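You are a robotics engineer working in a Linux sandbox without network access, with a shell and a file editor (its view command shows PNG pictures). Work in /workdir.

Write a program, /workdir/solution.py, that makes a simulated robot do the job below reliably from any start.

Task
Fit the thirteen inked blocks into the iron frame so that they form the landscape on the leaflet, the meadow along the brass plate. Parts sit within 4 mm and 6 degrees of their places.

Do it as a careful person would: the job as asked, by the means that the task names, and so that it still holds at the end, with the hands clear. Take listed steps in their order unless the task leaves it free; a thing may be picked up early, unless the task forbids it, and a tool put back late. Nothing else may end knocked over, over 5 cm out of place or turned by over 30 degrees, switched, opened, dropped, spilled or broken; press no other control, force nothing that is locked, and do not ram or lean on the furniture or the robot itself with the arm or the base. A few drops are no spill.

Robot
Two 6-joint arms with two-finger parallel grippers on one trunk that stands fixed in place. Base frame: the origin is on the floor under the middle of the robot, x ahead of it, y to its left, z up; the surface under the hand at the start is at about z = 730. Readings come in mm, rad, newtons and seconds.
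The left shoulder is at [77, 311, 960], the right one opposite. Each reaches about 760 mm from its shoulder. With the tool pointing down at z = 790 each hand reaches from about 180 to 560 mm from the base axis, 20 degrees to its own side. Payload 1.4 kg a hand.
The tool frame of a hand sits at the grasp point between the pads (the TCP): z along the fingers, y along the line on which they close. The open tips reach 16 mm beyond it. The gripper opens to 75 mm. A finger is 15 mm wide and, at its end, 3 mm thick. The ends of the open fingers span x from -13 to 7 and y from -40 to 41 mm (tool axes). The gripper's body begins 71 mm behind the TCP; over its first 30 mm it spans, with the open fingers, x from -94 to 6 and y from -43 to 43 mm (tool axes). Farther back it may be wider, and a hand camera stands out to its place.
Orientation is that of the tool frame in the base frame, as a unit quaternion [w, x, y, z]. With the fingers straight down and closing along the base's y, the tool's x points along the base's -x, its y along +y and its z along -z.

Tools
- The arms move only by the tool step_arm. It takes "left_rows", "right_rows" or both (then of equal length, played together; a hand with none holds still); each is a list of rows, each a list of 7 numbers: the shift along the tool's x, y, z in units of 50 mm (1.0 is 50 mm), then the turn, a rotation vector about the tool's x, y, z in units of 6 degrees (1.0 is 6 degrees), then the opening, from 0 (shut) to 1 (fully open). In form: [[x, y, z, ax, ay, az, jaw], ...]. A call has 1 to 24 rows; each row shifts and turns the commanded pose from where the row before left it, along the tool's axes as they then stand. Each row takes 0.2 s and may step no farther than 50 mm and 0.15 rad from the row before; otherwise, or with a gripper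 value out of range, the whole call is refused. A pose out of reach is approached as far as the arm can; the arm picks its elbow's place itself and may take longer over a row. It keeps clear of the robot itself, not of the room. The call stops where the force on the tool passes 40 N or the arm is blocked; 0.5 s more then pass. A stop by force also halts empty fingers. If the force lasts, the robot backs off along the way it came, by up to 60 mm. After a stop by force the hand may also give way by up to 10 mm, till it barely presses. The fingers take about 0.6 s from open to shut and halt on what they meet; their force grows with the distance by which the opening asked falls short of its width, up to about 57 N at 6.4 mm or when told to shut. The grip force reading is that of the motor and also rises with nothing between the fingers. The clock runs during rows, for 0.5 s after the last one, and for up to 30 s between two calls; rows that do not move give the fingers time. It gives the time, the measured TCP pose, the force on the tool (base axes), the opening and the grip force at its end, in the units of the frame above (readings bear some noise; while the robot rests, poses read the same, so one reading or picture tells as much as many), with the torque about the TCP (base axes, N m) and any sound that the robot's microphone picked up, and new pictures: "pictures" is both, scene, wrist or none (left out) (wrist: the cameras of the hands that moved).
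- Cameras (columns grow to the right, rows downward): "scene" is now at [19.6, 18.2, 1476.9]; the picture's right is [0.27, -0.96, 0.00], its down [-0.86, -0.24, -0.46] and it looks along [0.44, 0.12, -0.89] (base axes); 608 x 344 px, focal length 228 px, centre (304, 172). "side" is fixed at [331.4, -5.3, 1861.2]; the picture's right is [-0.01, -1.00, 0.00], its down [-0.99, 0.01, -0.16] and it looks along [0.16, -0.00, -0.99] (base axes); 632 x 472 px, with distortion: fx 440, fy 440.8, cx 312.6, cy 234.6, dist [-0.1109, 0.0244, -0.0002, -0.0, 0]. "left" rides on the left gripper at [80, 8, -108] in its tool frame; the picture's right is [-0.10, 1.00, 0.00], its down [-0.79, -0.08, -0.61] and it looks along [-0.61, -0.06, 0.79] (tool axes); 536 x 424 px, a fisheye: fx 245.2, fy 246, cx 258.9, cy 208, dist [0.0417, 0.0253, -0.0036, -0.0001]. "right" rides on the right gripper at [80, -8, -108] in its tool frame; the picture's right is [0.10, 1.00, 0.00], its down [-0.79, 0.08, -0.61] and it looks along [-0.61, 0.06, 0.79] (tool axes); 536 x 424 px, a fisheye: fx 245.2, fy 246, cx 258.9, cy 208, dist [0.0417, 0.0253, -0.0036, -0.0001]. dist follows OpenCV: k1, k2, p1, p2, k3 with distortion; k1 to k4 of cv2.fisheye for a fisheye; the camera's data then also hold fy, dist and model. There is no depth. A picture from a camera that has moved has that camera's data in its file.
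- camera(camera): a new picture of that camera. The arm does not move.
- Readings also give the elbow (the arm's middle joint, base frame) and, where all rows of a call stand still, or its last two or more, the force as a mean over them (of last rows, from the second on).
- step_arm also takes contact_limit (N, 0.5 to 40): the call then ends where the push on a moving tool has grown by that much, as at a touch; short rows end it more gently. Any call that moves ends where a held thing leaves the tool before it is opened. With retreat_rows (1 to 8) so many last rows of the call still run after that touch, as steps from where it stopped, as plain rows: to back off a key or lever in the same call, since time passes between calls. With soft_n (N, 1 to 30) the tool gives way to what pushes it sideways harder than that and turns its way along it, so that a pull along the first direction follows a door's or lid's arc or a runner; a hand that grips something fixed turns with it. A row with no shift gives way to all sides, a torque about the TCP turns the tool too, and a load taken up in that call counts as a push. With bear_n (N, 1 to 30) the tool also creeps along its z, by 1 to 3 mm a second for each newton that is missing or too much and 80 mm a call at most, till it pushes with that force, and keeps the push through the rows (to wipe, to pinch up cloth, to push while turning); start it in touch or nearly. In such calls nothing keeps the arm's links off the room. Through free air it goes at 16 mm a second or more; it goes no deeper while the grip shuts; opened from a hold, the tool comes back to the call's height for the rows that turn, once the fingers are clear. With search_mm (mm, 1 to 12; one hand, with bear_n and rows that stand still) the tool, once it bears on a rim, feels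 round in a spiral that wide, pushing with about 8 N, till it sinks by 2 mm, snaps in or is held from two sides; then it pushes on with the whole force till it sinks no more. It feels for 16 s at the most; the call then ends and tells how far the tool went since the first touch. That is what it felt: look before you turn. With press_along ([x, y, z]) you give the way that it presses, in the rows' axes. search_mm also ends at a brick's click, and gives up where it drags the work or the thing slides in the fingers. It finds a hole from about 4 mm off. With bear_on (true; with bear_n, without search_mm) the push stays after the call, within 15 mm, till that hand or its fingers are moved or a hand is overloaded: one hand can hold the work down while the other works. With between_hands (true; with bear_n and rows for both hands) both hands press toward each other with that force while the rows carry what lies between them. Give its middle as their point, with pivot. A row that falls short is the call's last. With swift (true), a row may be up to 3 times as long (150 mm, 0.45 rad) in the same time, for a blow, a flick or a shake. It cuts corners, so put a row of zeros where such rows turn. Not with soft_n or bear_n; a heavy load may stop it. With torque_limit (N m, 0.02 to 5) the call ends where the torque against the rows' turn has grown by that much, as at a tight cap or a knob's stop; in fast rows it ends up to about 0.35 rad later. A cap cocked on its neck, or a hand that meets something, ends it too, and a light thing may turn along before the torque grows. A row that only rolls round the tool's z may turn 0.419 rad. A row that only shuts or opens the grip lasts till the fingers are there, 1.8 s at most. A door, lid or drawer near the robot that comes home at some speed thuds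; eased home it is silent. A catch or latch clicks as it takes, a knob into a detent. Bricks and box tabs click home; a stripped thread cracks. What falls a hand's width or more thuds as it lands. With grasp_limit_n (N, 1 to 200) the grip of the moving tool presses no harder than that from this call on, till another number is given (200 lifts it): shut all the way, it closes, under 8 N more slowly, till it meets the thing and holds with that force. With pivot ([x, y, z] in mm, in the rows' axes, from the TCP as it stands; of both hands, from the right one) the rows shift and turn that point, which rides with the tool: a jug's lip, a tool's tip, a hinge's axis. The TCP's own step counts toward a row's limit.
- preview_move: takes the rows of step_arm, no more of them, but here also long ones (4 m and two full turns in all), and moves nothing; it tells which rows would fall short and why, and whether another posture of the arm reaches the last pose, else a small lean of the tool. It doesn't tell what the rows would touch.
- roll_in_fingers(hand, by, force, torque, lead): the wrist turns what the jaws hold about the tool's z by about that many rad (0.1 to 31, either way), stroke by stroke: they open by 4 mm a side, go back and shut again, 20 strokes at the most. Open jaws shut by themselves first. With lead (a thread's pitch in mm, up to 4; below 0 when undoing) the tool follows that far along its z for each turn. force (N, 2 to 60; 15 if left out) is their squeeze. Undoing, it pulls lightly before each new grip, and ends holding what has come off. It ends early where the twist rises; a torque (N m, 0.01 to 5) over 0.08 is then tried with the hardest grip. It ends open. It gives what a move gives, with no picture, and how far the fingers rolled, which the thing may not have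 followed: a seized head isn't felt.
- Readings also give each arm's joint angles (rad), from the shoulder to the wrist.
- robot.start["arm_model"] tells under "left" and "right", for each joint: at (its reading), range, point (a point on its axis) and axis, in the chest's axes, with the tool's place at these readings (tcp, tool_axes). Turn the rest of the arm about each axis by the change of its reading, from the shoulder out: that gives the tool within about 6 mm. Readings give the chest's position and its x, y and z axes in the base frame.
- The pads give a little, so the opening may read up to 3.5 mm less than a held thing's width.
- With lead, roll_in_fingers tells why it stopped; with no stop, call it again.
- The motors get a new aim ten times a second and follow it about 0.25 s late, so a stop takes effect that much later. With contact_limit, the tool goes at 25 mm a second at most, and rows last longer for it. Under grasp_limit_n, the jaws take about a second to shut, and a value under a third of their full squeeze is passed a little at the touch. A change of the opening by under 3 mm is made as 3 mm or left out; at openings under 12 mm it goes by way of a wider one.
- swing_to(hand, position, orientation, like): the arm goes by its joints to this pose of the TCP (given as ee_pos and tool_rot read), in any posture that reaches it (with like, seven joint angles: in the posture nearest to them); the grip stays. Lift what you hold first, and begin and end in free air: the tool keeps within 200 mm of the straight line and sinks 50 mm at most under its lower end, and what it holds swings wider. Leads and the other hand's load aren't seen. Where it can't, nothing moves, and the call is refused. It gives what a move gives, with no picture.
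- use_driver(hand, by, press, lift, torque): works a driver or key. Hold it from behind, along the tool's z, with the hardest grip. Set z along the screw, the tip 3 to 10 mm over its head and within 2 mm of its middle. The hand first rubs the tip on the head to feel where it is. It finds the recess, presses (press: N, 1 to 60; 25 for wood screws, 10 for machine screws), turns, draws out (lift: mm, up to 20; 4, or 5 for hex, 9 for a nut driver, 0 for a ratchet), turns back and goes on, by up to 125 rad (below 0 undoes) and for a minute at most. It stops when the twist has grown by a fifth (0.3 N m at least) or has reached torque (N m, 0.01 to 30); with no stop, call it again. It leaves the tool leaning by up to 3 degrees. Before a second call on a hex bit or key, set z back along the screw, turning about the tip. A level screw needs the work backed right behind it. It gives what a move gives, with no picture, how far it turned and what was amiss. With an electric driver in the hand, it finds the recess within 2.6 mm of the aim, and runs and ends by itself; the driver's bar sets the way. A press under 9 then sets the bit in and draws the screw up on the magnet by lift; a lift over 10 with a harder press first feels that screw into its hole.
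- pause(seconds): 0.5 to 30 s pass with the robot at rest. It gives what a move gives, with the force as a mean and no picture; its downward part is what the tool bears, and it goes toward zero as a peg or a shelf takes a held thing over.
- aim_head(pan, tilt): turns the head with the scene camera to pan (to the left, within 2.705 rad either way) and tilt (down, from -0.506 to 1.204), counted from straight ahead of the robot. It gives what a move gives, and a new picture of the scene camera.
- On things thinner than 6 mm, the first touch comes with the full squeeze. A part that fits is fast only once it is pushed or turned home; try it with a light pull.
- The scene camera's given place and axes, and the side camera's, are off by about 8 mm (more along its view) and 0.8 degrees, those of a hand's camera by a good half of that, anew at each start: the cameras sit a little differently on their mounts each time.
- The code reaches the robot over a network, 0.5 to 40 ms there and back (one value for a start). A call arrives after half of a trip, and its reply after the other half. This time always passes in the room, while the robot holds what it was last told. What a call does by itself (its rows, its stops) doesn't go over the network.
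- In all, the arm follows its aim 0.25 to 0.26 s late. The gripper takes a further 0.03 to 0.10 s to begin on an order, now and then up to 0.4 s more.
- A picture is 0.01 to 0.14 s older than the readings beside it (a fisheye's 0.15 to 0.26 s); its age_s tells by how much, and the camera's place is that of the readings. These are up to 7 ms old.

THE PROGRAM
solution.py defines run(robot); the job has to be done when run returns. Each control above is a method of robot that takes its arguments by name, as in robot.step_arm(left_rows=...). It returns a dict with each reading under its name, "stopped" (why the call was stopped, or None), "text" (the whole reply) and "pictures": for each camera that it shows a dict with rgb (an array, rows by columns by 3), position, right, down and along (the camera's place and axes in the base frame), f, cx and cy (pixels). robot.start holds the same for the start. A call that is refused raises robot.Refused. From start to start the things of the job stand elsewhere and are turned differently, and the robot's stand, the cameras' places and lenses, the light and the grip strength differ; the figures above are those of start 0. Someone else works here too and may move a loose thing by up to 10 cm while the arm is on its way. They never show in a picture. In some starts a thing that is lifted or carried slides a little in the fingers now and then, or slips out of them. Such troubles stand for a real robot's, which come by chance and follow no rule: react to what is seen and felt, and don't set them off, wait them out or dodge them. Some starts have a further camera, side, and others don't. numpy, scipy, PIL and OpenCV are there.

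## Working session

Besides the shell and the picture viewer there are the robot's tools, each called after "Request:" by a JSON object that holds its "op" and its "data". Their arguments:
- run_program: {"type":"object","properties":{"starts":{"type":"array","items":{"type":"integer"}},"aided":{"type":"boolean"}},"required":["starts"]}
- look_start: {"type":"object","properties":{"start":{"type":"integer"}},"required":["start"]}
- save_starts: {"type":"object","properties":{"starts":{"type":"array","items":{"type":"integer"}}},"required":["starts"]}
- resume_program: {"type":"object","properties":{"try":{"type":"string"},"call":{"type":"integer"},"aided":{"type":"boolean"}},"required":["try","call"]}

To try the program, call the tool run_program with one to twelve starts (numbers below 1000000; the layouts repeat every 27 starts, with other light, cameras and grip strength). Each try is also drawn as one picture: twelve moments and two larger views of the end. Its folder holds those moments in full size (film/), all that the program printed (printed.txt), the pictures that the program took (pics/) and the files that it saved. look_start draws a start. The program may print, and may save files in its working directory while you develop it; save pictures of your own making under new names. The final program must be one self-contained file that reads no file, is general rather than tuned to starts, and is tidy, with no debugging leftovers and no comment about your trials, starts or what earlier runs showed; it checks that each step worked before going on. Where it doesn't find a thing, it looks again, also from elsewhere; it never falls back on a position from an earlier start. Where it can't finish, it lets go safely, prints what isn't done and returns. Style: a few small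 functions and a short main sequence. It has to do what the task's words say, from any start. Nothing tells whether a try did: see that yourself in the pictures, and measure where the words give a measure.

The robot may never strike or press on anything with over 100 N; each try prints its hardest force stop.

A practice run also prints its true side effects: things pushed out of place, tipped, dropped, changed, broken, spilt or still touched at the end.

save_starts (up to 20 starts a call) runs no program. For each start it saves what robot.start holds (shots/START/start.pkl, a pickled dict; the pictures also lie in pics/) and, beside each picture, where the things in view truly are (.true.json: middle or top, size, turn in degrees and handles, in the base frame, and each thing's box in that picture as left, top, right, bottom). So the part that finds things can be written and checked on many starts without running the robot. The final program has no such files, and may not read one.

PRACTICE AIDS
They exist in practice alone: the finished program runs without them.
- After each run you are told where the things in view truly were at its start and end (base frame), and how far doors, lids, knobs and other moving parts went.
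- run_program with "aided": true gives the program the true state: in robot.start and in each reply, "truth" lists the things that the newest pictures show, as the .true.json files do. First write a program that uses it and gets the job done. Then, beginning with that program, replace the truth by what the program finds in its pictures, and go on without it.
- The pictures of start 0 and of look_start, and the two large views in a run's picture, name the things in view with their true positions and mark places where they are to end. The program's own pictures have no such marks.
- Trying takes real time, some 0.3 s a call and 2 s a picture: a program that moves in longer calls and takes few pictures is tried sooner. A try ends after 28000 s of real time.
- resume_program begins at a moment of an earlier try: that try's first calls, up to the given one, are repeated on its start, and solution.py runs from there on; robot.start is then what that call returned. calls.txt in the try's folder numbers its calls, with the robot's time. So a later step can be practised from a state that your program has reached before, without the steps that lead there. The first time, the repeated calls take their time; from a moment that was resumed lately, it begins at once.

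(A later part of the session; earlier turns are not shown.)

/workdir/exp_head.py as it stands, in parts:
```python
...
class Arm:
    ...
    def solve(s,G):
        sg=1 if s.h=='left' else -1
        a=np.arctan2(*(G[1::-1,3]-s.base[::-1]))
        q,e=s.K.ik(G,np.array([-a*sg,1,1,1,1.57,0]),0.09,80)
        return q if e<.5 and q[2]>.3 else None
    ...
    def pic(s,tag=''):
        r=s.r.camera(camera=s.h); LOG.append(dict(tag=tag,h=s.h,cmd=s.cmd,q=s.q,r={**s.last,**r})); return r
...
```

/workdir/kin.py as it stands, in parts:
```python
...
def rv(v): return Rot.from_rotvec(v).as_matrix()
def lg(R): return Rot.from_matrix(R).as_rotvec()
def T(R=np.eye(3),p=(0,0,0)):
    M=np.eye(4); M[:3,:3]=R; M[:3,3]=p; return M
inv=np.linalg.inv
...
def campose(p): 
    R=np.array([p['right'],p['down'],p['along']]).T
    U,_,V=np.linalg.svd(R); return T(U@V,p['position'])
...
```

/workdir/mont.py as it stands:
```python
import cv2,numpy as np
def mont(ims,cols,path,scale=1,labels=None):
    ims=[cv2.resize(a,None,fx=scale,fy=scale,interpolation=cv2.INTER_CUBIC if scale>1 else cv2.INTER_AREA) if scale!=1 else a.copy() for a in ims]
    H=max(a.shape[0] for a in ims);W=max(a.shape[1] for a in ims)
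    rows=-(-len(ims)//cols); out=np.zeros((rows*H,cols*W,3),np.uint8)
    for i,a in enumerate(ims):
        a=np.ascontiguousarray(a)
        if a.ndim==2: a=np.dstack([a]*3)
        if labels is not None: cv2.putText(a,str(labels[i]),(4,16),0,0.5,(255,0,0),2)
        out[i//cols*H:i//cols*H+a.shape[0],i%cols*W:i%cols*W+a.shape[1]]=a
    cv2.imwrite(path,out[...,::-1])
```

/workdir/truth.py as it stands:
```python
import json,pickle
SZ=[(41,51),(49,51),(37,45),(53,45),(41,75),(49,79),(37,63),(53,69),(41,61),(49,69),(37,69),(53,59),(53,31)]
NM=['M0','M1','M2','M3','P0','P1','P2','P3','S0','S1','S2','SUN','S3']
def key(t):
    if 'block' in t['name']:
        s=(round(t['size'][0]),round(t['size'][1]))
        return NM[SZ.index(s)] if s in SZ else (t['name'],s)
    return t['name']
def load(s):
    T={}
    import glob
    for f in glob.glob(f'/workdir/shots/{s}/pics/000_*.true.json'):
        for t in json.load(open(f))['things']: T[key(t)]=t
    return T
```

```bash
cd /workdir; head -1 runs/004_start0/printed.txt | cut -c1-600; grep -E "^(survey|block|frame|jaw|leaf|unreach|TROUBLE)" runs/004_start0/printed.txt | cut -c1-170 | sed 's/  */ /g' | awk 'NR<14 || (NR>24 && NR<50)'; python3 -c "
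from mont import *
import pickle
st,LOG=pickle.load(open('runs/004_start0/log.pkl','rb'))
g=lambda i:LOG[i]['r']['pictures'][LOG[i]['h']]['rgb']
idx=[i for i,e in enumerate(LOG) if e['tag'] in('fingers','leaf') and e['r'].get('pictures')]+[i for i,e in enumerate(LOG) if e['tag'] in('survey',)][:4]
mont([g(i) for i in idx],3,'v/a.png',1,idx)
"
```

```text
{'stopped': None, 'text': 'every row is in reach', 'every row is in reach': '', 'truth': [{'name': 'iron frame', 'centre': [460.0, 50.0, 746.0], 'size': [213.0, 179.0, 17.0], 'yaw': -11.0, 'tilt': 0, 'foot_top_z': [738.0, 755.0]}, {'name': 'meadow block', 'centre': [471.0, -322.0, 749.0], 'size': [41.0, 51.0, 22.0], 'yaw': -137.0, 'tilt': 0, 'foot_top_z': [738.0, 760.0]}, {'name': 'mountain block', 'centre': [472.0, -118.0, 749.0], 'size': [41.0, 75.0, 22.0], 'yaw': -94.0, 'tilt': 0, 'foot_top_z': [738.0, 760.0]}, {'name': 'sky block', 'centre': [682.0, 136.0, 749.0], 'size': [41.0, 61.0, 22.0
survey left t 8.0 pos [281.8 400.7 903.7] err [1.8 0.7 3.7] dq [ -3. -6. -11. 8. -6. -6.] F [-0.3, 2.1, 1.1] w 75.1 0.0 None
survey left t 10.3 pos [501. 402. 906.3] err [1. 2. 6.3] dq [ -7. -14. -2. -1. -11. -8.] F [1.4, 1.1, 2.4] w 75.1 0.1 None
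survey left t 12.6 pos [522.9 169.6 910. ] err [ 2.9 -0.4 10. ] dq [ -3. -13. -14. 6. -6. -2.] F [0.0, 0.5, 3.0] w 75.1 0.0 None
survey left t 14.9 pos [300.8 148.1 906.2] err [ 0.8 -1.9 6.2] dq [ -1. -15. -10. 9. -10. -4.] F [2.9, -2.0, 1.7] w 75.1 0.0 None
block left t 18.6 pos [671.1 143.3 826. ] err [1. 4.2 6. ] dq [ -8. -25. 28. -9. -7. -9.] F [1.1, 0.1, -1.5] w 75.1 0.0 None
block left t 21.2 pos [496.6 216.8 808.3] err [0.8 3.5 0.2] dq [-10. -2. 2. -2. -6. -8.] F [-4.0, 2.6, 0.4] w 75.1 0.1 None
block left t 23.9 pos [491.1 235.1 810.2] err [0.2 1.9 2.1] dq [-6. -6. 2. 1. -6. -7.] F [4.4, 0.6, 0.5] w 75.1 0.0 None
block left t 28.0 pos [485.5 197.5 815.9] err [1.8 0.8 7.8] dq [ -6. -22. 4. 2. -9. -7.] F [1.9, 0.0, 0.9] w 75.1 0.1 None
block left t 31.4 pos [586.1 398.4 824.8] err [ 1.8 3.3 11.3] dq [ -8. -23. 1. 2. -11. -6.] F [0.3, -0.4, 1.8] w 75.1 0.0 None
block left t 34.2 pos [582.1 402.9 823.5] err [ 0.9 3.4 10. ] dq [ -8. -33. 26. -14. -9. -9.] F [2.5, 1.1, 1.9] w 75.1 0.1 None
block left t 38.4 pos [585.1 392.3 825.7] err [ 2.2 2.4 12.2] dq [ -6. -31. 13. -5. -9. -6.] F [-2.3, -0.2, 2.4] w 75.1 0.0 None
block left t 41.3 pos [495.7 402.9 810.6] err [0. 3.5 2.5] dq [ -9. -7. 1. -1. -6. -13.] F [3.4, 2.1, 0.8] w 75.1 0.0 None
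block left t 44.0 pos [482.5 419.4 810.8] err [-0.6 3.8 2.7] dq [-10. -14. 13. -11. -4. -7.] F [2.0, 2.1, 2.1] w 75.1 0.2 None
frame left t 86.7 pos [464.9 -5.2 846. ] err [ 2.7 -1.4 10.7] dq [ -4. -20. -3. -0. -9. -7.] F [2.1, -1.3, 1.6] w 75.1 0.0 None
frame left t 90.8 pos [483.5 99.9 840.5] err [3.8 0.5 6.8] dq [ -7. -13. -4. -0. -8. -5.] F [3.6, 0.7, 1.0] w 75.1 0.0 None
frame left t 93.0 pos [464.3 51.7 850.3] err [3. 0.2 7.9] dq [ -6. -16. -2. 1. -7. -6.] F [-6.1, 3.0, 0.5] w 75.1 0.0 None
frame2 left t 94.3 pos [456.5 51.4 835.7] err [-4.8 -0.1 -6.7] dq [ 6. 6. 16. -7. 3. 4.] F [-4.2, 0.8, -1.9] w 75.1 0.1 None
frame3 left t 95.6 pos [463.2 51.2 847.3] err [ 1.9 -0.3 4.9] dq [ -4. -12. 3. -4. -7. -4.] F [-4.4, 3.0, 0.6] w 75.1 0.1 None
frame left t 100.7 pos [488.3 90.9 819.1] err [2.7 0.7 7.6] dq [ -6. -24. 15. -10. -8. -2.] F [2.5, 0.5, 1.9] w 75.1 0.2 None
frame left t 102.4 pos [402.8 97.3 856.3] err [ 1.4 -2.4 7.9] dq [ -1. -14. -10. 9. -11. -2.] F [1.4, 0.0, 1.7] w 75.1 0.0 None
frame left t 104.9 pos [429.9 -20.7 846.2] err [ 1.6 -1.7 9.7] dq [ -3. -18. -6. 6. -10. -3.] F [1.6, -0.8, 1.7] w 75.1 0.1 None
frame left t 106.7 pos [428.4 8.9 845.1] err [-1.1 -1.2 8.9] dq [ 1. -25. 7. 3. -6. -1.] F [-2.2, 3.8, 2.7] w 75.1 0.1 None
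frame2 left t 108.0 pos [423.4 9.5 828.3] err [-6.1 -0.6 -7.9] dq [ 9. 11. 11. -1. -0. 8.] F [-3.1, 0.5, -2.5] w 75.1 0.1 None
frame3 left t 109.3 pos [431.5 10.5 841.7] err [2. 0.4 5.5] dq [ -5. -12. -2. 2. -6. -3.] F [3.8, -3.8, 1.4] w 75.1 0.1 None
frame left t 112.8 pos [414.2 47. 860.1] err [ 3.1 -0.5 9.9] dq [ -5. -21. -6. 4. -4. -1.] F [1.2, 0.5, 2.2] w 75.1 0.0 None
frame left t 116.5 pos [394.4 74.2 857. ] err [ 1. -0.1 5.4] dq [ -4. -20. 9. -9. -7. -7.] F [1.7, -0.1, 1.9] w 75.1 0.2 None
frame left t 121.5 pos [485.5 14.1 853.2] err [ 3.1 -0.3 9.9] dq [ -4. -19. -3. 1. -4. -2.] F [1.6, 0.0, 2.7] w 75.1 0.0 None
jaw left t 123.0 pos [484.4 15.3 850.8] err [2. 0.9 7.5] dq [ -4. -22. 12. -7. -3. -2.] F [-1.8, 2.3, 1.1] w 56.1 0.1 None
jaw left t 124.5 pos [483.7 15.7 849.3] err [1.3 1.3 6. ] dq [ -5. -19. 13. -6. -4. -3.] F [-6.5, 4.7, -0.3] w 38.1 0.0 None
jaw left t 126.0 pos [483.5 15.4 849.4] err [1.1 1. 6.1] dq [ -4. -20. 13. -5. -4. -5.] F [-3.8, 2.3, -0.3] w 19.0 0.0 None
jaw left t 127.5 pos [483.5 15.4 849.3] err [1.1 1. 6. ] dq [ -4. -20. 14. -6. -4. -5.] F [-2.8, 2.4, -0.2] w 0.0 43.9 None
leaf left t 130.6 pos [637.5 56.9 906.8] err [-2.5 -3.1 6.8] dq [ 5. -13. -1. 9. -6. -9.] F [-3.9, 0.9, 0.2] w 75.1 0.2 None
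survey right t 136.1 pos [ 280.3 -399.3 903.6] err [0.3 0.7 3.6] dq [-2. -8. -6. 11. -9. -4.] F [-0.8, -0.7, 1.3] w 75.1 0.0 None
survey right t 138.4 pos [ 499.9 -401. 905.8] err [-0.1 -1. 5.8] dq [ -4. -11. -5. 8. -7. -5.] F [-0.6, -0.5, 0.2] w 75.1 0.1 None
survey right t 140.7 pos [ 520.1 -171. 909.4] err [ 0.1 -1. 9.4] dq [ -6. -28. 12. -6. -12. -10.] F [0.8, -0.7, 2.6] w 75.1 0.0 None
survey right t 143.0 pos [ 301.3 -146.9 906.3] err [1.3 3.1 6.3] dq [ 4. -9. -16. 12. -4. 1.] F [-0.6, -0.8, 1.7] w 75.1 0.1 None
block right t 145.7 pos [ 498.6 -325. 815.4] err [ 3.4 -1.7 7.3] dq [ -6. -8. -17. 11. -9. -12.] F [-1.1, -0.6, 2.5] w 75.1 0.0 None
block right t 148.4 pos [ 489.6 -303.9 812.2] err [2. 0.4 4.1] dq [ -3. -10. -2. 1. -11. -8.] F [-5.7, -0.5, 0.3] w 75.1 0.1 None
```

View /workdir/v/a.png

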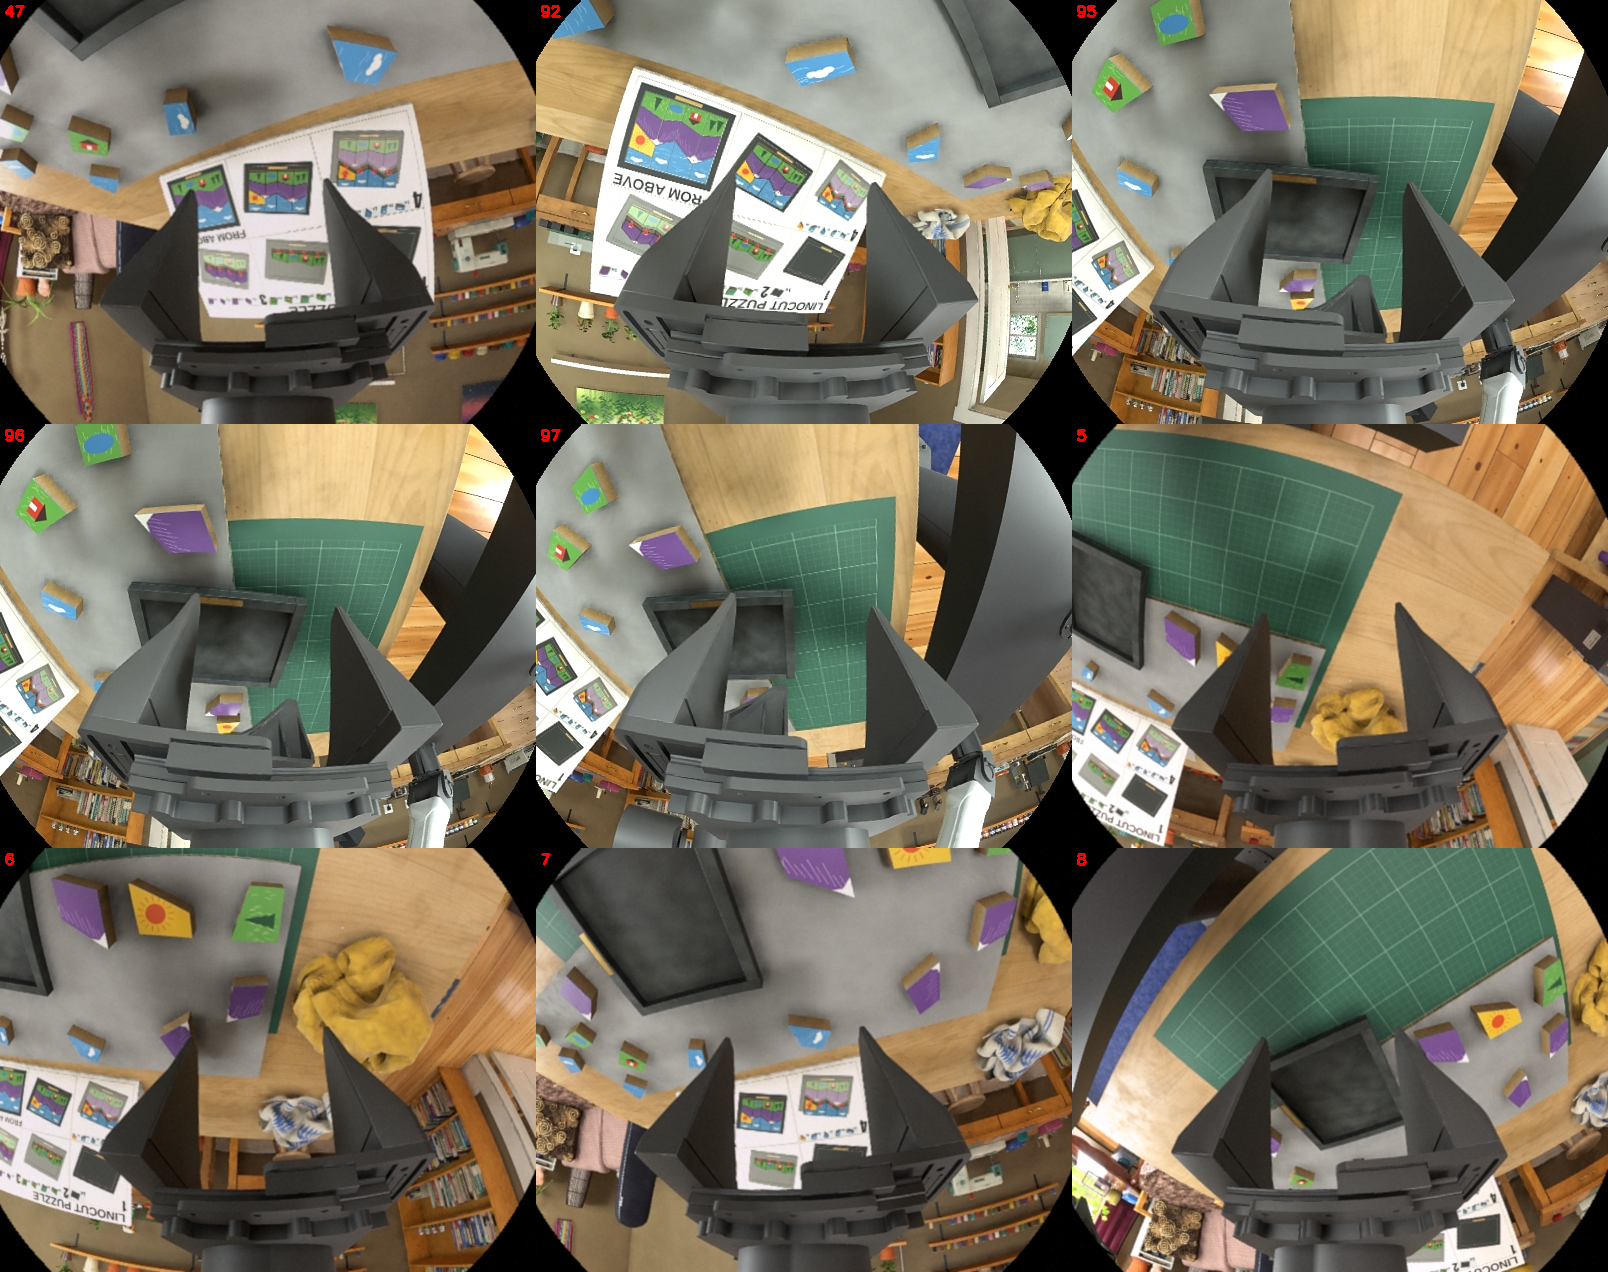

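```bash
cd /workdir; cat > cam.py <<'E'
from kin import *
import cv2
def project(pic,P):
    """camera-frame points -> pixels"""
    x,y,z=P[...,0],P[...,1],P[...,2]
    r=np.hypot(x,y)+1e-9
    k=pic.get('dist',np.zeros(5))
    if pic.get('model')=='fisheye':
        a=np.arctan2(r,z); s=a*(1+a**2*(k[0]+a**2*(k[1]+a**2*(k[2]+a**2*k[3]))))/r
    else:
        zz=np.maximum(z,1e-3); a=np.minimum((r/zz)**2,4); s=(1+a*(k[0]+a*k[1]))/zz
    return np.stack([pic['cx']+pic['f']*s*x,pic['cy']+pic.get('fy',pic['f'])*s*y],-1)
def ap(M,P): return np.asarray(P)@M[:3,:3].T+M[:3,3]
def rectify(pic,M,xs,ys,z=0,img=None,interp=cv2.INTER_LINEAR):
    """M: plane frame -> camera"""
    X,Y=np.meshgrid(xs,ys)
    uv=project(pic,ap(M,np.dstack([X,Y,np.full_like(X,z)]))).astype(np.float32)
    return cv2.remap(pic['rgb'] if img is None else img,uv[...,0],uv[...,1],interp)
def thing_pose(t):
    return T(rv([0,0,np.radians(t['yaw'])]),t['centre'])
E
python3 -c "
from mont import *
from cam import *
import truth,pickle
st,LOG=pickle.load(open('runs/004_start0/log.pkl','rb'))
TR=truth.load(0)
ims=[];lab=[]
p=LOG[92]['r']['pictures']['right']
cv2.imwrite('v/b.png',cv2.resize(p['rgb'][60:210,60:220][::-1,::-1,::-1],None,fx=6,fy=6,interpolation=cv2.INTER_CUBIC))
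for n in truth.NM:
    B=thing_pose(TR[n]); best=[]
    for i,e in enumerate(LOG):
        if e['h'] and e['r'].get('pictures'):
            p=e['r']['pictures'][e['h']]; M=inv(campose(p))@B
            c=M[:3,3]; uv=project(p,c)
            if 40<uv[1]<165 and 90<uv[0]<440:
                best.append((abs(c@M[:3,2])/np.linalg.norm(c)**3,i,M,p))
    _,i,M,p=max(best,key=lambda b:b[0])
    g=np.arange(-60,60,.3)
    ims.append(rectify(p,M,g,-g,11,interp=cv2.INTER_CUBIC));lab.append(f'{n} {i}')
mont(ims,5,'v/a.png',1,lab)
"
```

```text
(no output)
```

View /workdir/v/a.png

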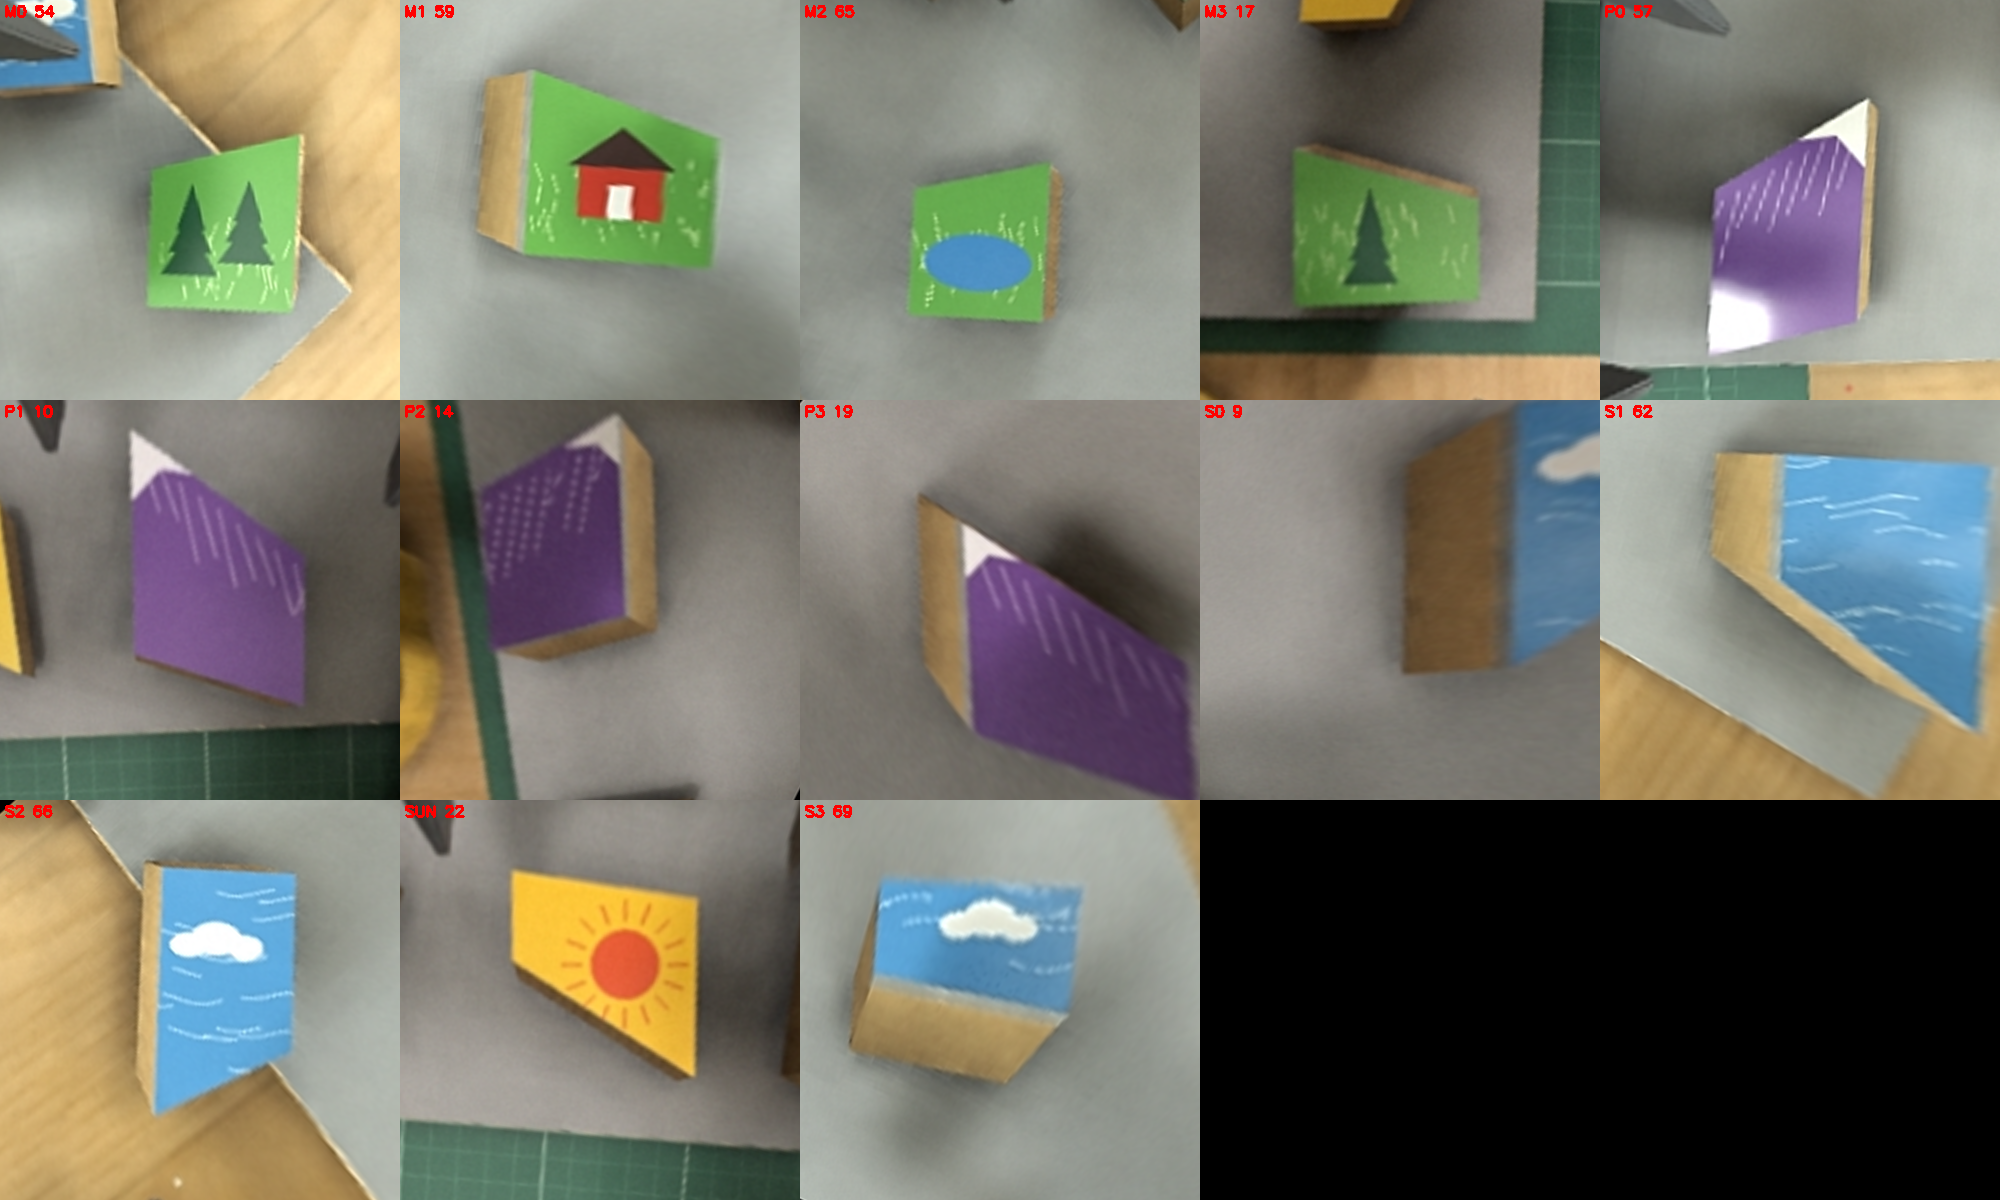

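View /workdir/v/b.png

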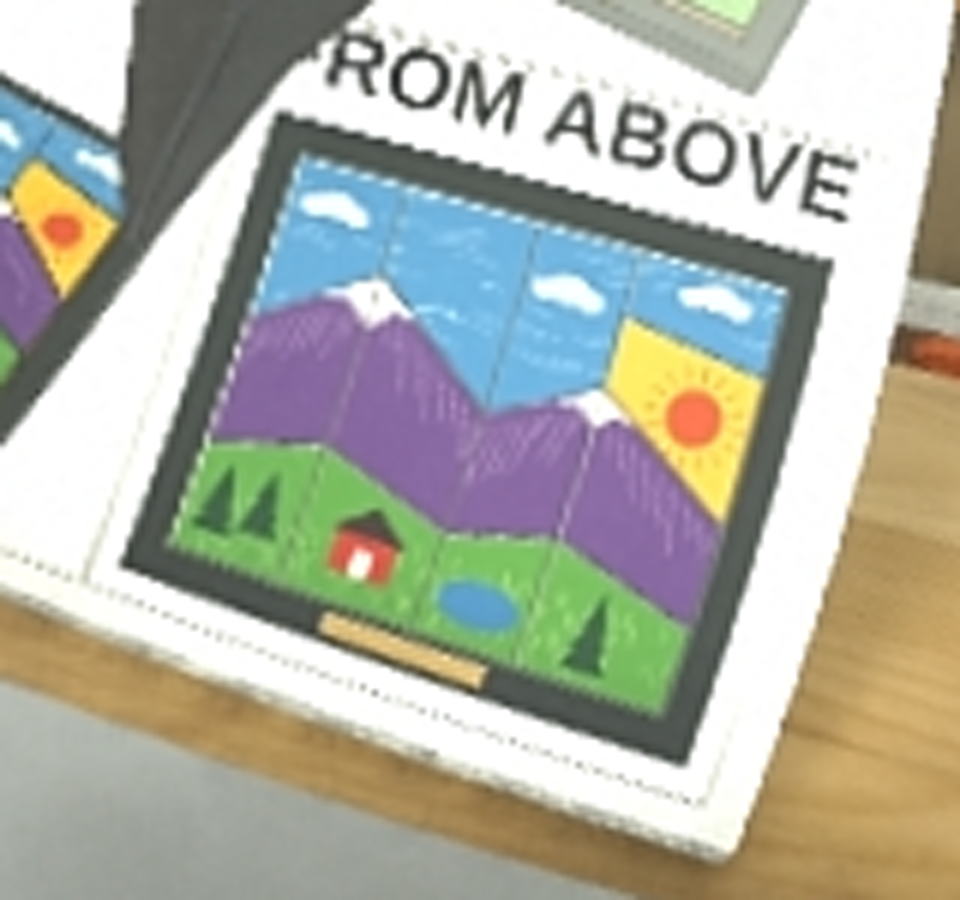

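```bash
cd /workdir; cat > vis.py <<'E'
from cam import *
XS=[0,42,92,130,184]
LINES=[[0]*5,[42,52,38,46,32],[88,118,80,102,68],[150]*5]
INSET=.4
def inset(P,g):
    d=np.roll(P,-1,0)-P; n=np.c_[-d[:,1],d[:,0]]/np.linalg.norm(d,axis=1)[:,None]
    m=np.roll(n,1,0); return P+g*(n+m)/(1+(n*m).sum(1))[:,None]
def cell(c,lo,hi): return np.array([[XS[c],lo[0]],[XS[c+1],lo[1]],[XS[c+1],hi[1]],[XS[c],hi[0]]],float)-[92,75]
CELLS={}
for r,k in enumerate('MPS'):
    for c in range(4): CELLS[f'{k}{c}']=cell(c,LINES[r][c:c+2],LINES[r+1][c:c+2])
CELLS['SUN']=cell(3,LINES[2][3:],[128,118]); CELLS['S3']=cell(3,[128,118],[150,150])
POLY={};HOME={}
for n,P in CELLS.items():
    P=inset(P,INSET); c=(P.min(0)+P.max(0))/2; POLY[n]=P-c; HOME[n]=c
INK={n:{'M':0,'P':1,'S':2}[n[0]] for n in CELLS}; INK['SUN']=3
def unproject(pic,uv):
    x=(uv[...,0]-pic['cx'])/pic['f']; y=(uv[...,1]-pic['cy'])/pic.get('fy',pic['f'])
    r=np.hypot(x,y)+1e-9; a=np.linspace(0,1.6 if pic.get('model')=='fisheye' else 1.1,400)
    tab=(project(pic,np.c_[np.sin(a),0*a,np.cos(a)])[:,0]-pic['cx'])/pic['f']
    a=np.interp(r,tab,a); return np.stack([np.sin(a)*x/r,np.sin(a)*y/r,np.cos(a)],-1)
def on_plane(pic,C,uv,z):
    d=unproject(pic,uv)@C[:3,:3].T
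    return C[:3,3]+d*((z-C[2,3])/np.minimum(d[...,2],-1e-3))[...,None]
def inks(rgb):
    h,s,v=cv2.split(cv2.cvtColor(cv2.GaussianBlur(rgb,(0,0),.6).astype(np.float32)/255,cv2.COLOR_RGB2HSV))
    return [(h>75)&(h<135)&(s>.25)&(v>.15),(h>255)&(h<310)&(s>.2)&(v>.12),(h>190)&(h<228)&(s>.25)&(v>.2),(h>36)&(h<60)&(s>.62)&(v>.3)]
def sample(img,uv):
    s=uv.shape[:-1]; uv=uv.reshape(s[0],-1,2).astype(np.float32)
    return cv2.remap(img,uv[...,0],uv[...,1],cv2.INTER_LINEAR,borderMode=cv2.BORDER_REPLICATE).reshape(*s,-1)
def exp6(x): return T(rv(x[3:]),x[:3])
def log6(M): return np.r_[M[:3,3],lg(M[:3,:3])]
def jac(pic,M,P):
    Q=ap(M,P); u=project(pic,Q)
    D=np.stack([(project(pic,Q+.01*M[:3,i])-u)/.01 for i in range(3)],-1)
    return u,np.concatenate([D,np.cross(P[:,None],D)],-1)
def pnp(pic,M,P,uv,prior=None):
    for _ in range(8):
        u,J=jac(pic,M,P); J=J.reshape(-1,6)
        M=M@exp6(np.linalg.solve(J.T@J+np.diag([1e-4]*3+[1.]*3),J.T@(uv-u).ravel()))
    return M,np.sqrt(np.mean((project(pic,ap(M,P))-uv)**2))
E
cat > t1.py <<'E'
from vis import *
from mont import *
import truth,pickle
np.set_printoptions(precision=2,suppress=True,linewidth=200)
print({n:np.ptp(P,axis=0) for n,P in POLY.items()})
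st,LOG=pickle.load(open('runs/004_start0/log.pkl','rb'))
TR=truth.load(0)
ims=[];lab=[]
for i in [5,6,7,10,13,17,19,57,62,66,70,74]:
    e=LOG[i];p=e['r']['pictures'][e['h']]; im=p['rgb'].copy(); C=campose(p)
    for k,m in enumerate(inks(p['rgb'])):
        for c in cv2.findContours(m.astype(np.uint8),cv2.RETR_EXTERNAL,cv2.CHAIN_APPROX_NONE)[0]:
            if cv2.contourArea(c)<120: continue
            q=cv2.approxPolyN(cv2.convexHull(c).astype(np.float32),4).reshape(-1,2)
            cv2.polylines(im,[q.round().astype(np.int32)],True,(255,0,0),1)
    for n in POLY:
        u=project(p,ap(inv(C)@thing_pose(TR[n]),np.c_[POLY[n],[11]*4]))
        cv2.polylines(im,[u.round().astype(np.int32)],True,(255,255,255),1)
    ims.append(im[:340]);lab.append(i)
mont(ims,3,'v/a.png',1,lab)
E
python3 t1.py
```

```text
{'M0': array([41.2 , 51.09]), 'M1': array([49.2 , 51.07]), 'M2': array([37.2 , 45.11]), 'M3': array([53.2 , 45.08]), 'P0': array([41.2 , 74.72]), 'P1': array([49.2 , 78.67]), 'P2': array([37.2 , 62.81]), 'P3': array([53.2 , 68.76]), 'S0': array([41.2 , 60.82]), 'S1': array([49.2 , 68.79]), 'S2': array([37.2 , 68.91]), 'S3': array([53.2 , 31.12]), 'SUN': array([53.2 , 58.79])}
```

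View /workdir/v/a.png

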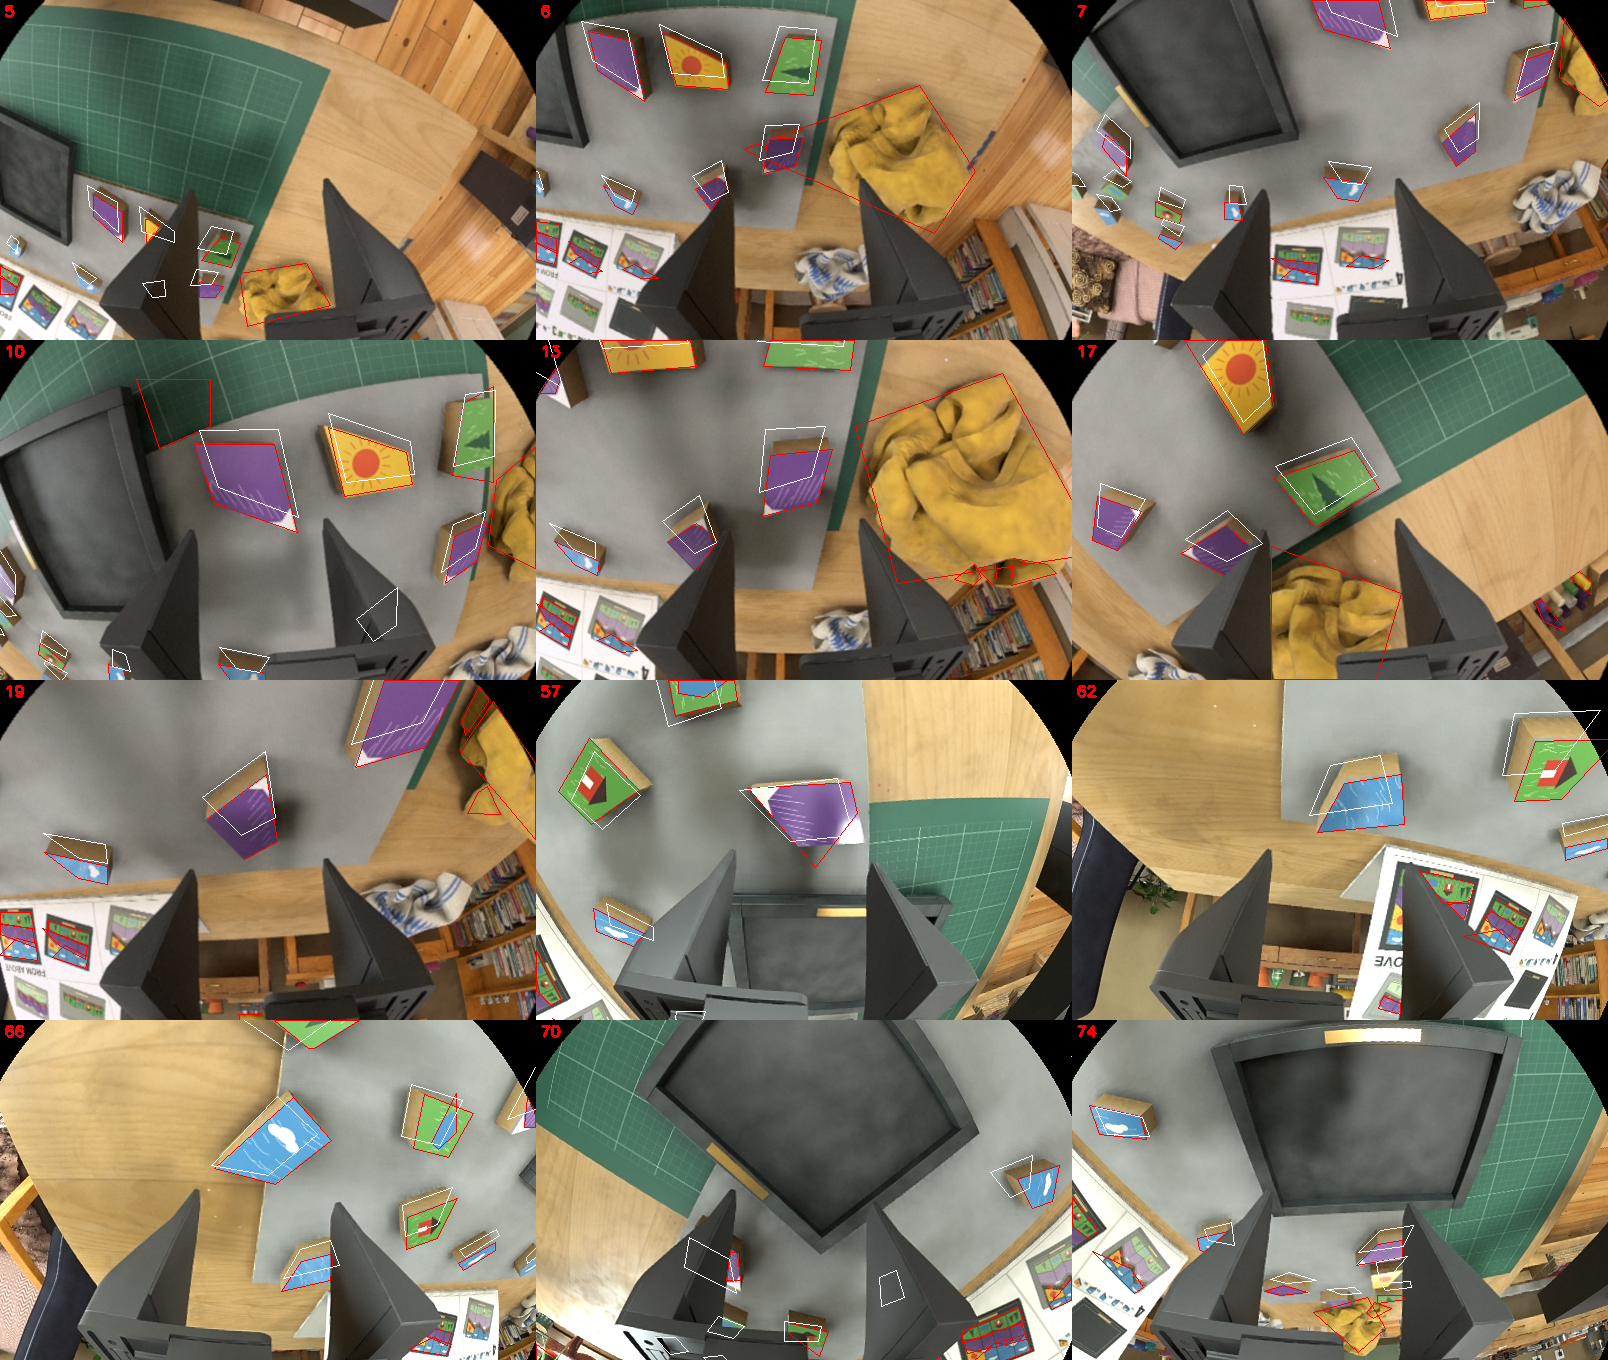

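```bash
cd /workdir; cat > trk.py <<'E'
from vis import *
HALF=11.
FR=dict(ox=106.4,oy=89.4,ix=92.4,iy=75.4,top=17.,floor=3.,bx=30.,b0=-87.,b1=-78.,bz=17.5)
UP=np.array([0,0,1.])
def prism(P,z0,z1):
    d=np.roll(P,-1,0)-P; n=np.c_[d[:,1],-d[:,0],np.zeros(len(P))]/np.linalg.norm(d,axis=1)[:,None]
    return np.vstack([np.c_[n,(n[:,:2]*P).sum(1)],[0,0,1,z1],[0,0,-1,-z0]])
def rect(x0,x1,y0,y1): return np.array([[x0,y0],[x1,y0],[x1,y1],[x0,y1]],float)
def edge(a,b,n1,n2,kind,eid,gap):
    a,b=np.array(a,float),np.array(b,float); L=np.linalg.norm(b-a); k=max(2,int(L/gap))
    t=np.linspace(2.5,L-2.5,k)[:,None]/L
    return np.c_[a+t*(b-a),np.tile(np.r_[(b-a)/L,n1,n2,kind,eid],(k,1))]
def block_model(P):
    S=prism(P,-HALF,HALF); E=[]
    for i in range(4):
        a,b,n=P[i],P[(i+1)%4],S[i,:3]
        E+=[edge([*a,HALF],[*b,HALF],UP,n,0,i,3),edge([*a,-HALF],[*b,-HALF],n,n,1,4+i,4),edge([*a,-HALF],[*a,HALF-2],n,S[(i-1)%4,:3],2,8+i,4)]
    return np.vstack(E),[S]
def frame_model(F=FR):
    O=rect(-F['ox'],F['ox'],-F['oy'],F['oy']); I=rect(-F['ix'],F['ix'],-F['iy'],F['iy']); B=rect(-F['bx'],F['bx'],F['b0'],F['b1'])
    N=prism(O,0,1)[:4,:3]; E=[];S=[]
    for i in range(4):
        j=(i+1)%4;n=N[i]
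        E+=[edge([*O[i],F['top']],[*O[j],F['top']],UP,n,3,i,5),edge([*I[j],F['top']],[*I[i],F['top']],UP,-n,3,4+i,5),
            edge([*O[i],0],[*O[j],0],n,n,4,8+i,6),edge([*I[j],F['floor']],[*I[i],F['floor']],-n,-n,4,12+i,6),
            edge([*B[i],F['bz']],[*B[j],F['bz']],UP,UP,5,16+i,4)]
        S.append(prism(np.array([O[i],O[j],I[j],I[i]]),0,F['top']))
    return np.vstack(E),S
MODEL={n:block_model(P) for n,P in POLY.items()}; MODEL['frame']=frame_model()
def hidden(P,eye,solid):
    """Which of the points does the convex solid hide from the eye?"""
    a=solid[:,3]-.3-solid[:,:3]@eye; b=(P-eye)@solid[:,:3].T
    t=a/np.where(np.abs(b)<1e-9,1e-9,b)
    return np.where(b<0,t,0).max(1)<np.minimum(np.where(b>=0,t,1).min(1),1)
def finger_mask(pic,width=75):
    m=np.ones(pic['rgb'].shape[:2],np.uint8)
    if pic.get('model')!='fisheye': return m
    m[:]=0; cv2.circle(m,(int(pic['cx']),int(pic['cy'])),282,1,-1); m[:3]=0;m[:,:3]=0;m[:,-3:]=0;m[305:]=0
    for s in(-1,1):
        x=263+s*width*.88
        cv2.fillPoly(m,[np.int32([[x-s*10,160],[x+s*12,160],[x+s*125,290],[x+s*125,330],[x-s*14,330]])],0)
    return m
def prep(pic):
    if 'img' not in pic: pic['img']=cv2.GaussianBlur(pic['rgb'].astype(np.float32),(0,0),.5)
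    return pic['img']
def visible(pic,name,M,others,mask):
    E=MODEL[name][0]; eye=inv(M)[:3,3]; v=eye-E[:,:3]; v/=np.linalg.norm(v,axis=1)[:,None]
    f1,f2=(v*E[:,6:9]).sum(1),(v*E[:,9:12]).sum(1)
    ok=np.maximum(f1,f2)>np.where(E[:,12]==0,.12,.2)
    u=project(pic,ap(M,E[:,:3])).round().astype(int); H,W=mask.shape
    ok&=mask[u[:,1].clip(0,H-1),u[:,0].clip(0,W-1)]>0
    ok&=(u>1).all(1)&(u<[W-2,H-2]).all(1)
    for n,B in [(name,M)]+others:
        X=inv(B)@M; 
        for S in MODEL[n][1]: ok&=~hidden(ap(X,E[:,:3]),inv(B)[:3,3],S)
    return E[ok]
def measure(pic,M,E,reach):
    """-> u, normal, J, offset, strength"""
    u,J=jac(pic,M,E[:,:3]); t=np.einsum('nij,nj->ni',J[:,:,:3],E[:,3:6]); t/=np.linalg.norm(t,axis=1)[:,None]
    n=np.c_[-t[:,1],t[:,0]]
    s=np.arange(-2*reach-4,2*reach+4.1)*.5
    uv=u[:,None,None]+s[None,:,None,None]*n[:,None,None]+np.arange(-2,3)[None,None,:,None]*t[:,None,None]
    prof=sample(prep(pic),uv).mean(2)
    g=np.linalg.norm(prof[:,2:]-prof[:,:-2],axis=2)/np.sqrt(prof[:,1:-1].mean(2)+20)
    s=s[1:-1]
    peak=(g[:,1:-1]>=g[:,:-2])&(g[:,1:-1]>g[:,2:])
    sc=np.where(peak,np.sqrt(g[:,1:-1])*np.exp(-.5*(s[1:-1]/(.7*reach))**2),0)
    k=sc.argmax(1)+1; i=np.arange(len(k))
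    a,b,c=g[i,k-1],g[i,k],g[i,k+1]
    off=s[k]+.25*(a-c)/np.minimum(a-2*b+c,-1e-6)
    good=sc.max(1)>0
    return u,n,np.einsum('ni,nij->nj',n,J),np.where(good,off,0),b*good
E
cat > t2.py <<'E'
from trk import *
from mont import *
import truth,pickle,sys
np.set_printoptions(precision=2,suppress=True,linewidth=200)
run,s=sys.argv[1],int(sys.argv[2])
st,LOG=pickle.load(open(f'runs/{run}/log.pkl','rb'))
TR=truth.load(s)
W={n:thing_pose(TR[n]) for n in POLY}; W['frame']=thing_pose(TR['iron frame'])@T(p=[0,0,-8.5]); W['frame'][2,3]=738
def adj(M):
    A=np.zeros((6,6));R=M[:3,:3];A[:3,:3]=A[3:,3:]=R;A[:3,3:]=np.cross(M[:3,3],R.T).T;return A
out={};ims=[];lab=[]
for i,e in enumerate(LOG):
    if not e['h'] or not e['r'].get('pictures') or e['tag'] in('fingers',): continue
    p=e['r']['pictures'][e['h']]; C0=campose(p); mask=finger_mask(p,e['r'][e['h']+'_width'])
    # coarse: search rotation of camera maximising edge score
    G=prep(p); gx=cv2.Sobel(G,-1,1,0);gy=cv2.Sobel(G,-1,0,1); mag=np.sqrt(np.sqrt((gx**2+gy**2).sum(2)/(G.mean(2)+20)))
    mag=cv2.GaussianBlur(mag,(0,0),1.5); mag-=cv2.GaussianBlur(mag,(0,0),6)
    P=np.vstack([ap(inv(C0)@W[n],(lambda E:E[np.isin(E[:,12],(0,3,5)),:3])(visible(p,n,inv(C0)@W[n],[],mask))) for n in W])
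    best=(-1e9,)
    for ax in np.arange(-6,6.1,.5):
      for ay in np.arange(-4,4.1,.5):
        for az in (-3,-1.5,0,1.5,3):
          R=rv(np.radians([ax,ay,az])); sc=sample(mag,project(p,P@R)[None]).mean()
          if sc>best[0]: best=(sc,R)
    C=C0@T(best[1])
    for reach in(8,6,5,4,3,2,2,2):
        Ms={n:inv(C)@W[n] for n in W}; JJ=[];rr=[];ww=[];obs=[]
        for n in W:
            E=visible(p,n,Ms[n],[(k,Ms[k]) for k in W if k!=n and np.linalg.norm(W[k][:3,3]-W[n][:3,3])<200],mask)
            if len(E)<5: continue
            u,nn,J,off,g=measure(p,Ms[n],E,reach)
            JJ.append(-J@adj(inv(Ms[n])));rr.append(off);ww.append(np.minimum(g,2)*np.where(np.isin(E[:,12],(0,3,5)),1,.3)); obs.append((n,E,u+nn*off[:,None],nn,g))
        J=np.vstack(JJ);r=np.concatenate(rr);w0=np.concatenate(ww);x=np.zeros(6)
        for _ in range(5):
            w=w0/(1+((r-J@x)/(reach*.3))**2); x=np.linalg.solve(J.T@(J*w[:,None])+np.diag([.01]*3+[10]*3),J.T@(w*r))
        C=C@exp6(x)
    d=log6(inv(C0)@C); print(i,e['tag'],e['h'],d[:3],np.degrees(d[3:]),len(r),'med',np.median(np.abs(r)).round(2))
    out[i]=(C,obs)
    im=cv2.resize((255*(p['rgb']/255.)**.7).astype(np.uint8),None,fx=2,fy=2,interpolation=cv2.INTER_CUBIC)
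    for n,E,u,nn,g in obs:
        for a in project(p,ap(inv(C)@W[n],E[:,:3])): cv2.circle(im,tuple(np.int32(a*2+1)),1,(255,0,0),-1)
    ims.append(im[:620]);lab.append(i)
pickle.dump((W,out),open(f'runs/{run}/fit.pkl','wb'))
k=[lab.index(i) for i in (10,31,66,74) if i in lab]
mont([ims[i] for i in k],2,'v/a.png',1,[lab[i] for i in k])
E
time python3 t2.py 004_start0 0 | awk 'NR%3==0'
```

```text
7 survey left [ 6.93 -0.77  5.14] [ 3.75 -0.23  0.23] 1140 med 0.33
10 block left [ 4.58 -0.43  3.17] [ 3.44 -0.65  0.14] 707 med 0.4
13 block left [-2.04 -5.64  1.18] [ 4.02 -0.66 -0.09] 287 med 0.36
16 block left [-1.54 -0.36  3.66] [ 3.66 -0.91 -0.13] 464 med 0.41
19 block left [ 0.09 -5.9   2.47] [ 4.1  -0.57 -0.01] 230 med 0.31
22 block left [1.68 2.06 3.83] [ 3.39 -0.64 -0.17] 551 med 0.36
25 frame left [3.2  9.85 0.18] [2.86 1.94 3.87] 371 med 0.66
28 frame left [ 4.27 -8.59 -2.84] [ 1.46 -2.06 -2.87] 688 med 0.38
31 frame left [ 5.08 -9.51 -3.07] [ 1.23 -2.34 -2.77] 657 med 0.28
34 frame left [-4.13 -5.79  3.23] [0.39 4.32 2.83] 598 med 0.81
37 frame left [1.48 8.44 3.43] [1.8  1.23 2.4 ] 1153 med 0.67
40 frame left [ 8.03  0.44 -0.39] [4.22 0.13 0.7 ] 683 med 0.5
43 jaw left [ 6.22 -8.98 -2.7 ] [ 2.26 -2.18 -2.47] 612 med 0.38
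46 jaw left [ 6.19 -8.85 -2.3 ] [ 2.33 -2.21 -2.48] 533 med 0.28
50 survey right [-9.62  3.8  13.69] [ 2.36  3.11 -1.57] 546 med 0.25
53 block right [-12.38   7.13  12.26] [ 2.35  2.98 -1.72] 572 med 0.2
56 block right [2.58 3.32 2.85] [ 0.3  -0.08 -3.37] 973 med 0.68
59 block right [-14.96   2.15  13.17] [ 3.01  2.71 -1.79] 531 med 0.26
62 block right [ 5.39 -4.13 -1.75] [ 3.19 -1.07 -2.36] 215 med 0.56
65 block right [2.6  4.55 1.7 ] [ 3.26 -1.81 -2.36] 396 med 0.65
68 block right [-12.25   3.66  12.56] [ 3.01  1.46 -3.44] 239 med 0.3
71 frame2 right [-0.28  0.22  3.97] [ 2.47 -2.52 -2.86] 382 med 0.7
74 frame right [-16.08  -1.91   6.26] [ 2.51  3.39 -1.02] 758 med 0.41
77 frame2 right [-11.99  -0.21   1.16] [ 0.74  4.62 -0.24] 486 med 0.39
80 frame right [-2.3  -0.83 -1.4 ] [ 4.4  -3.08 -1.2 ] 845 med 0.72
83 frame2 right [ 5.17  2.73 -3.18] [ 2.17 -3.3  -3.21] 586 med 0.69
86 frame right [0.05 5.82 6.15] [-0.04 -0.7  -2.98] 1121 med 0.87
89 jaw right [-5.04  3.19 -1.42] [1.51 4.75 0.03] 558 med 0.59
92 leaf right [-13.75  -2.64   9.11] [ 3.55  2.83 -2.11] 458 med 0.3
real	0m14.788s
user	0m14.410s
sys	0m0.615s
```

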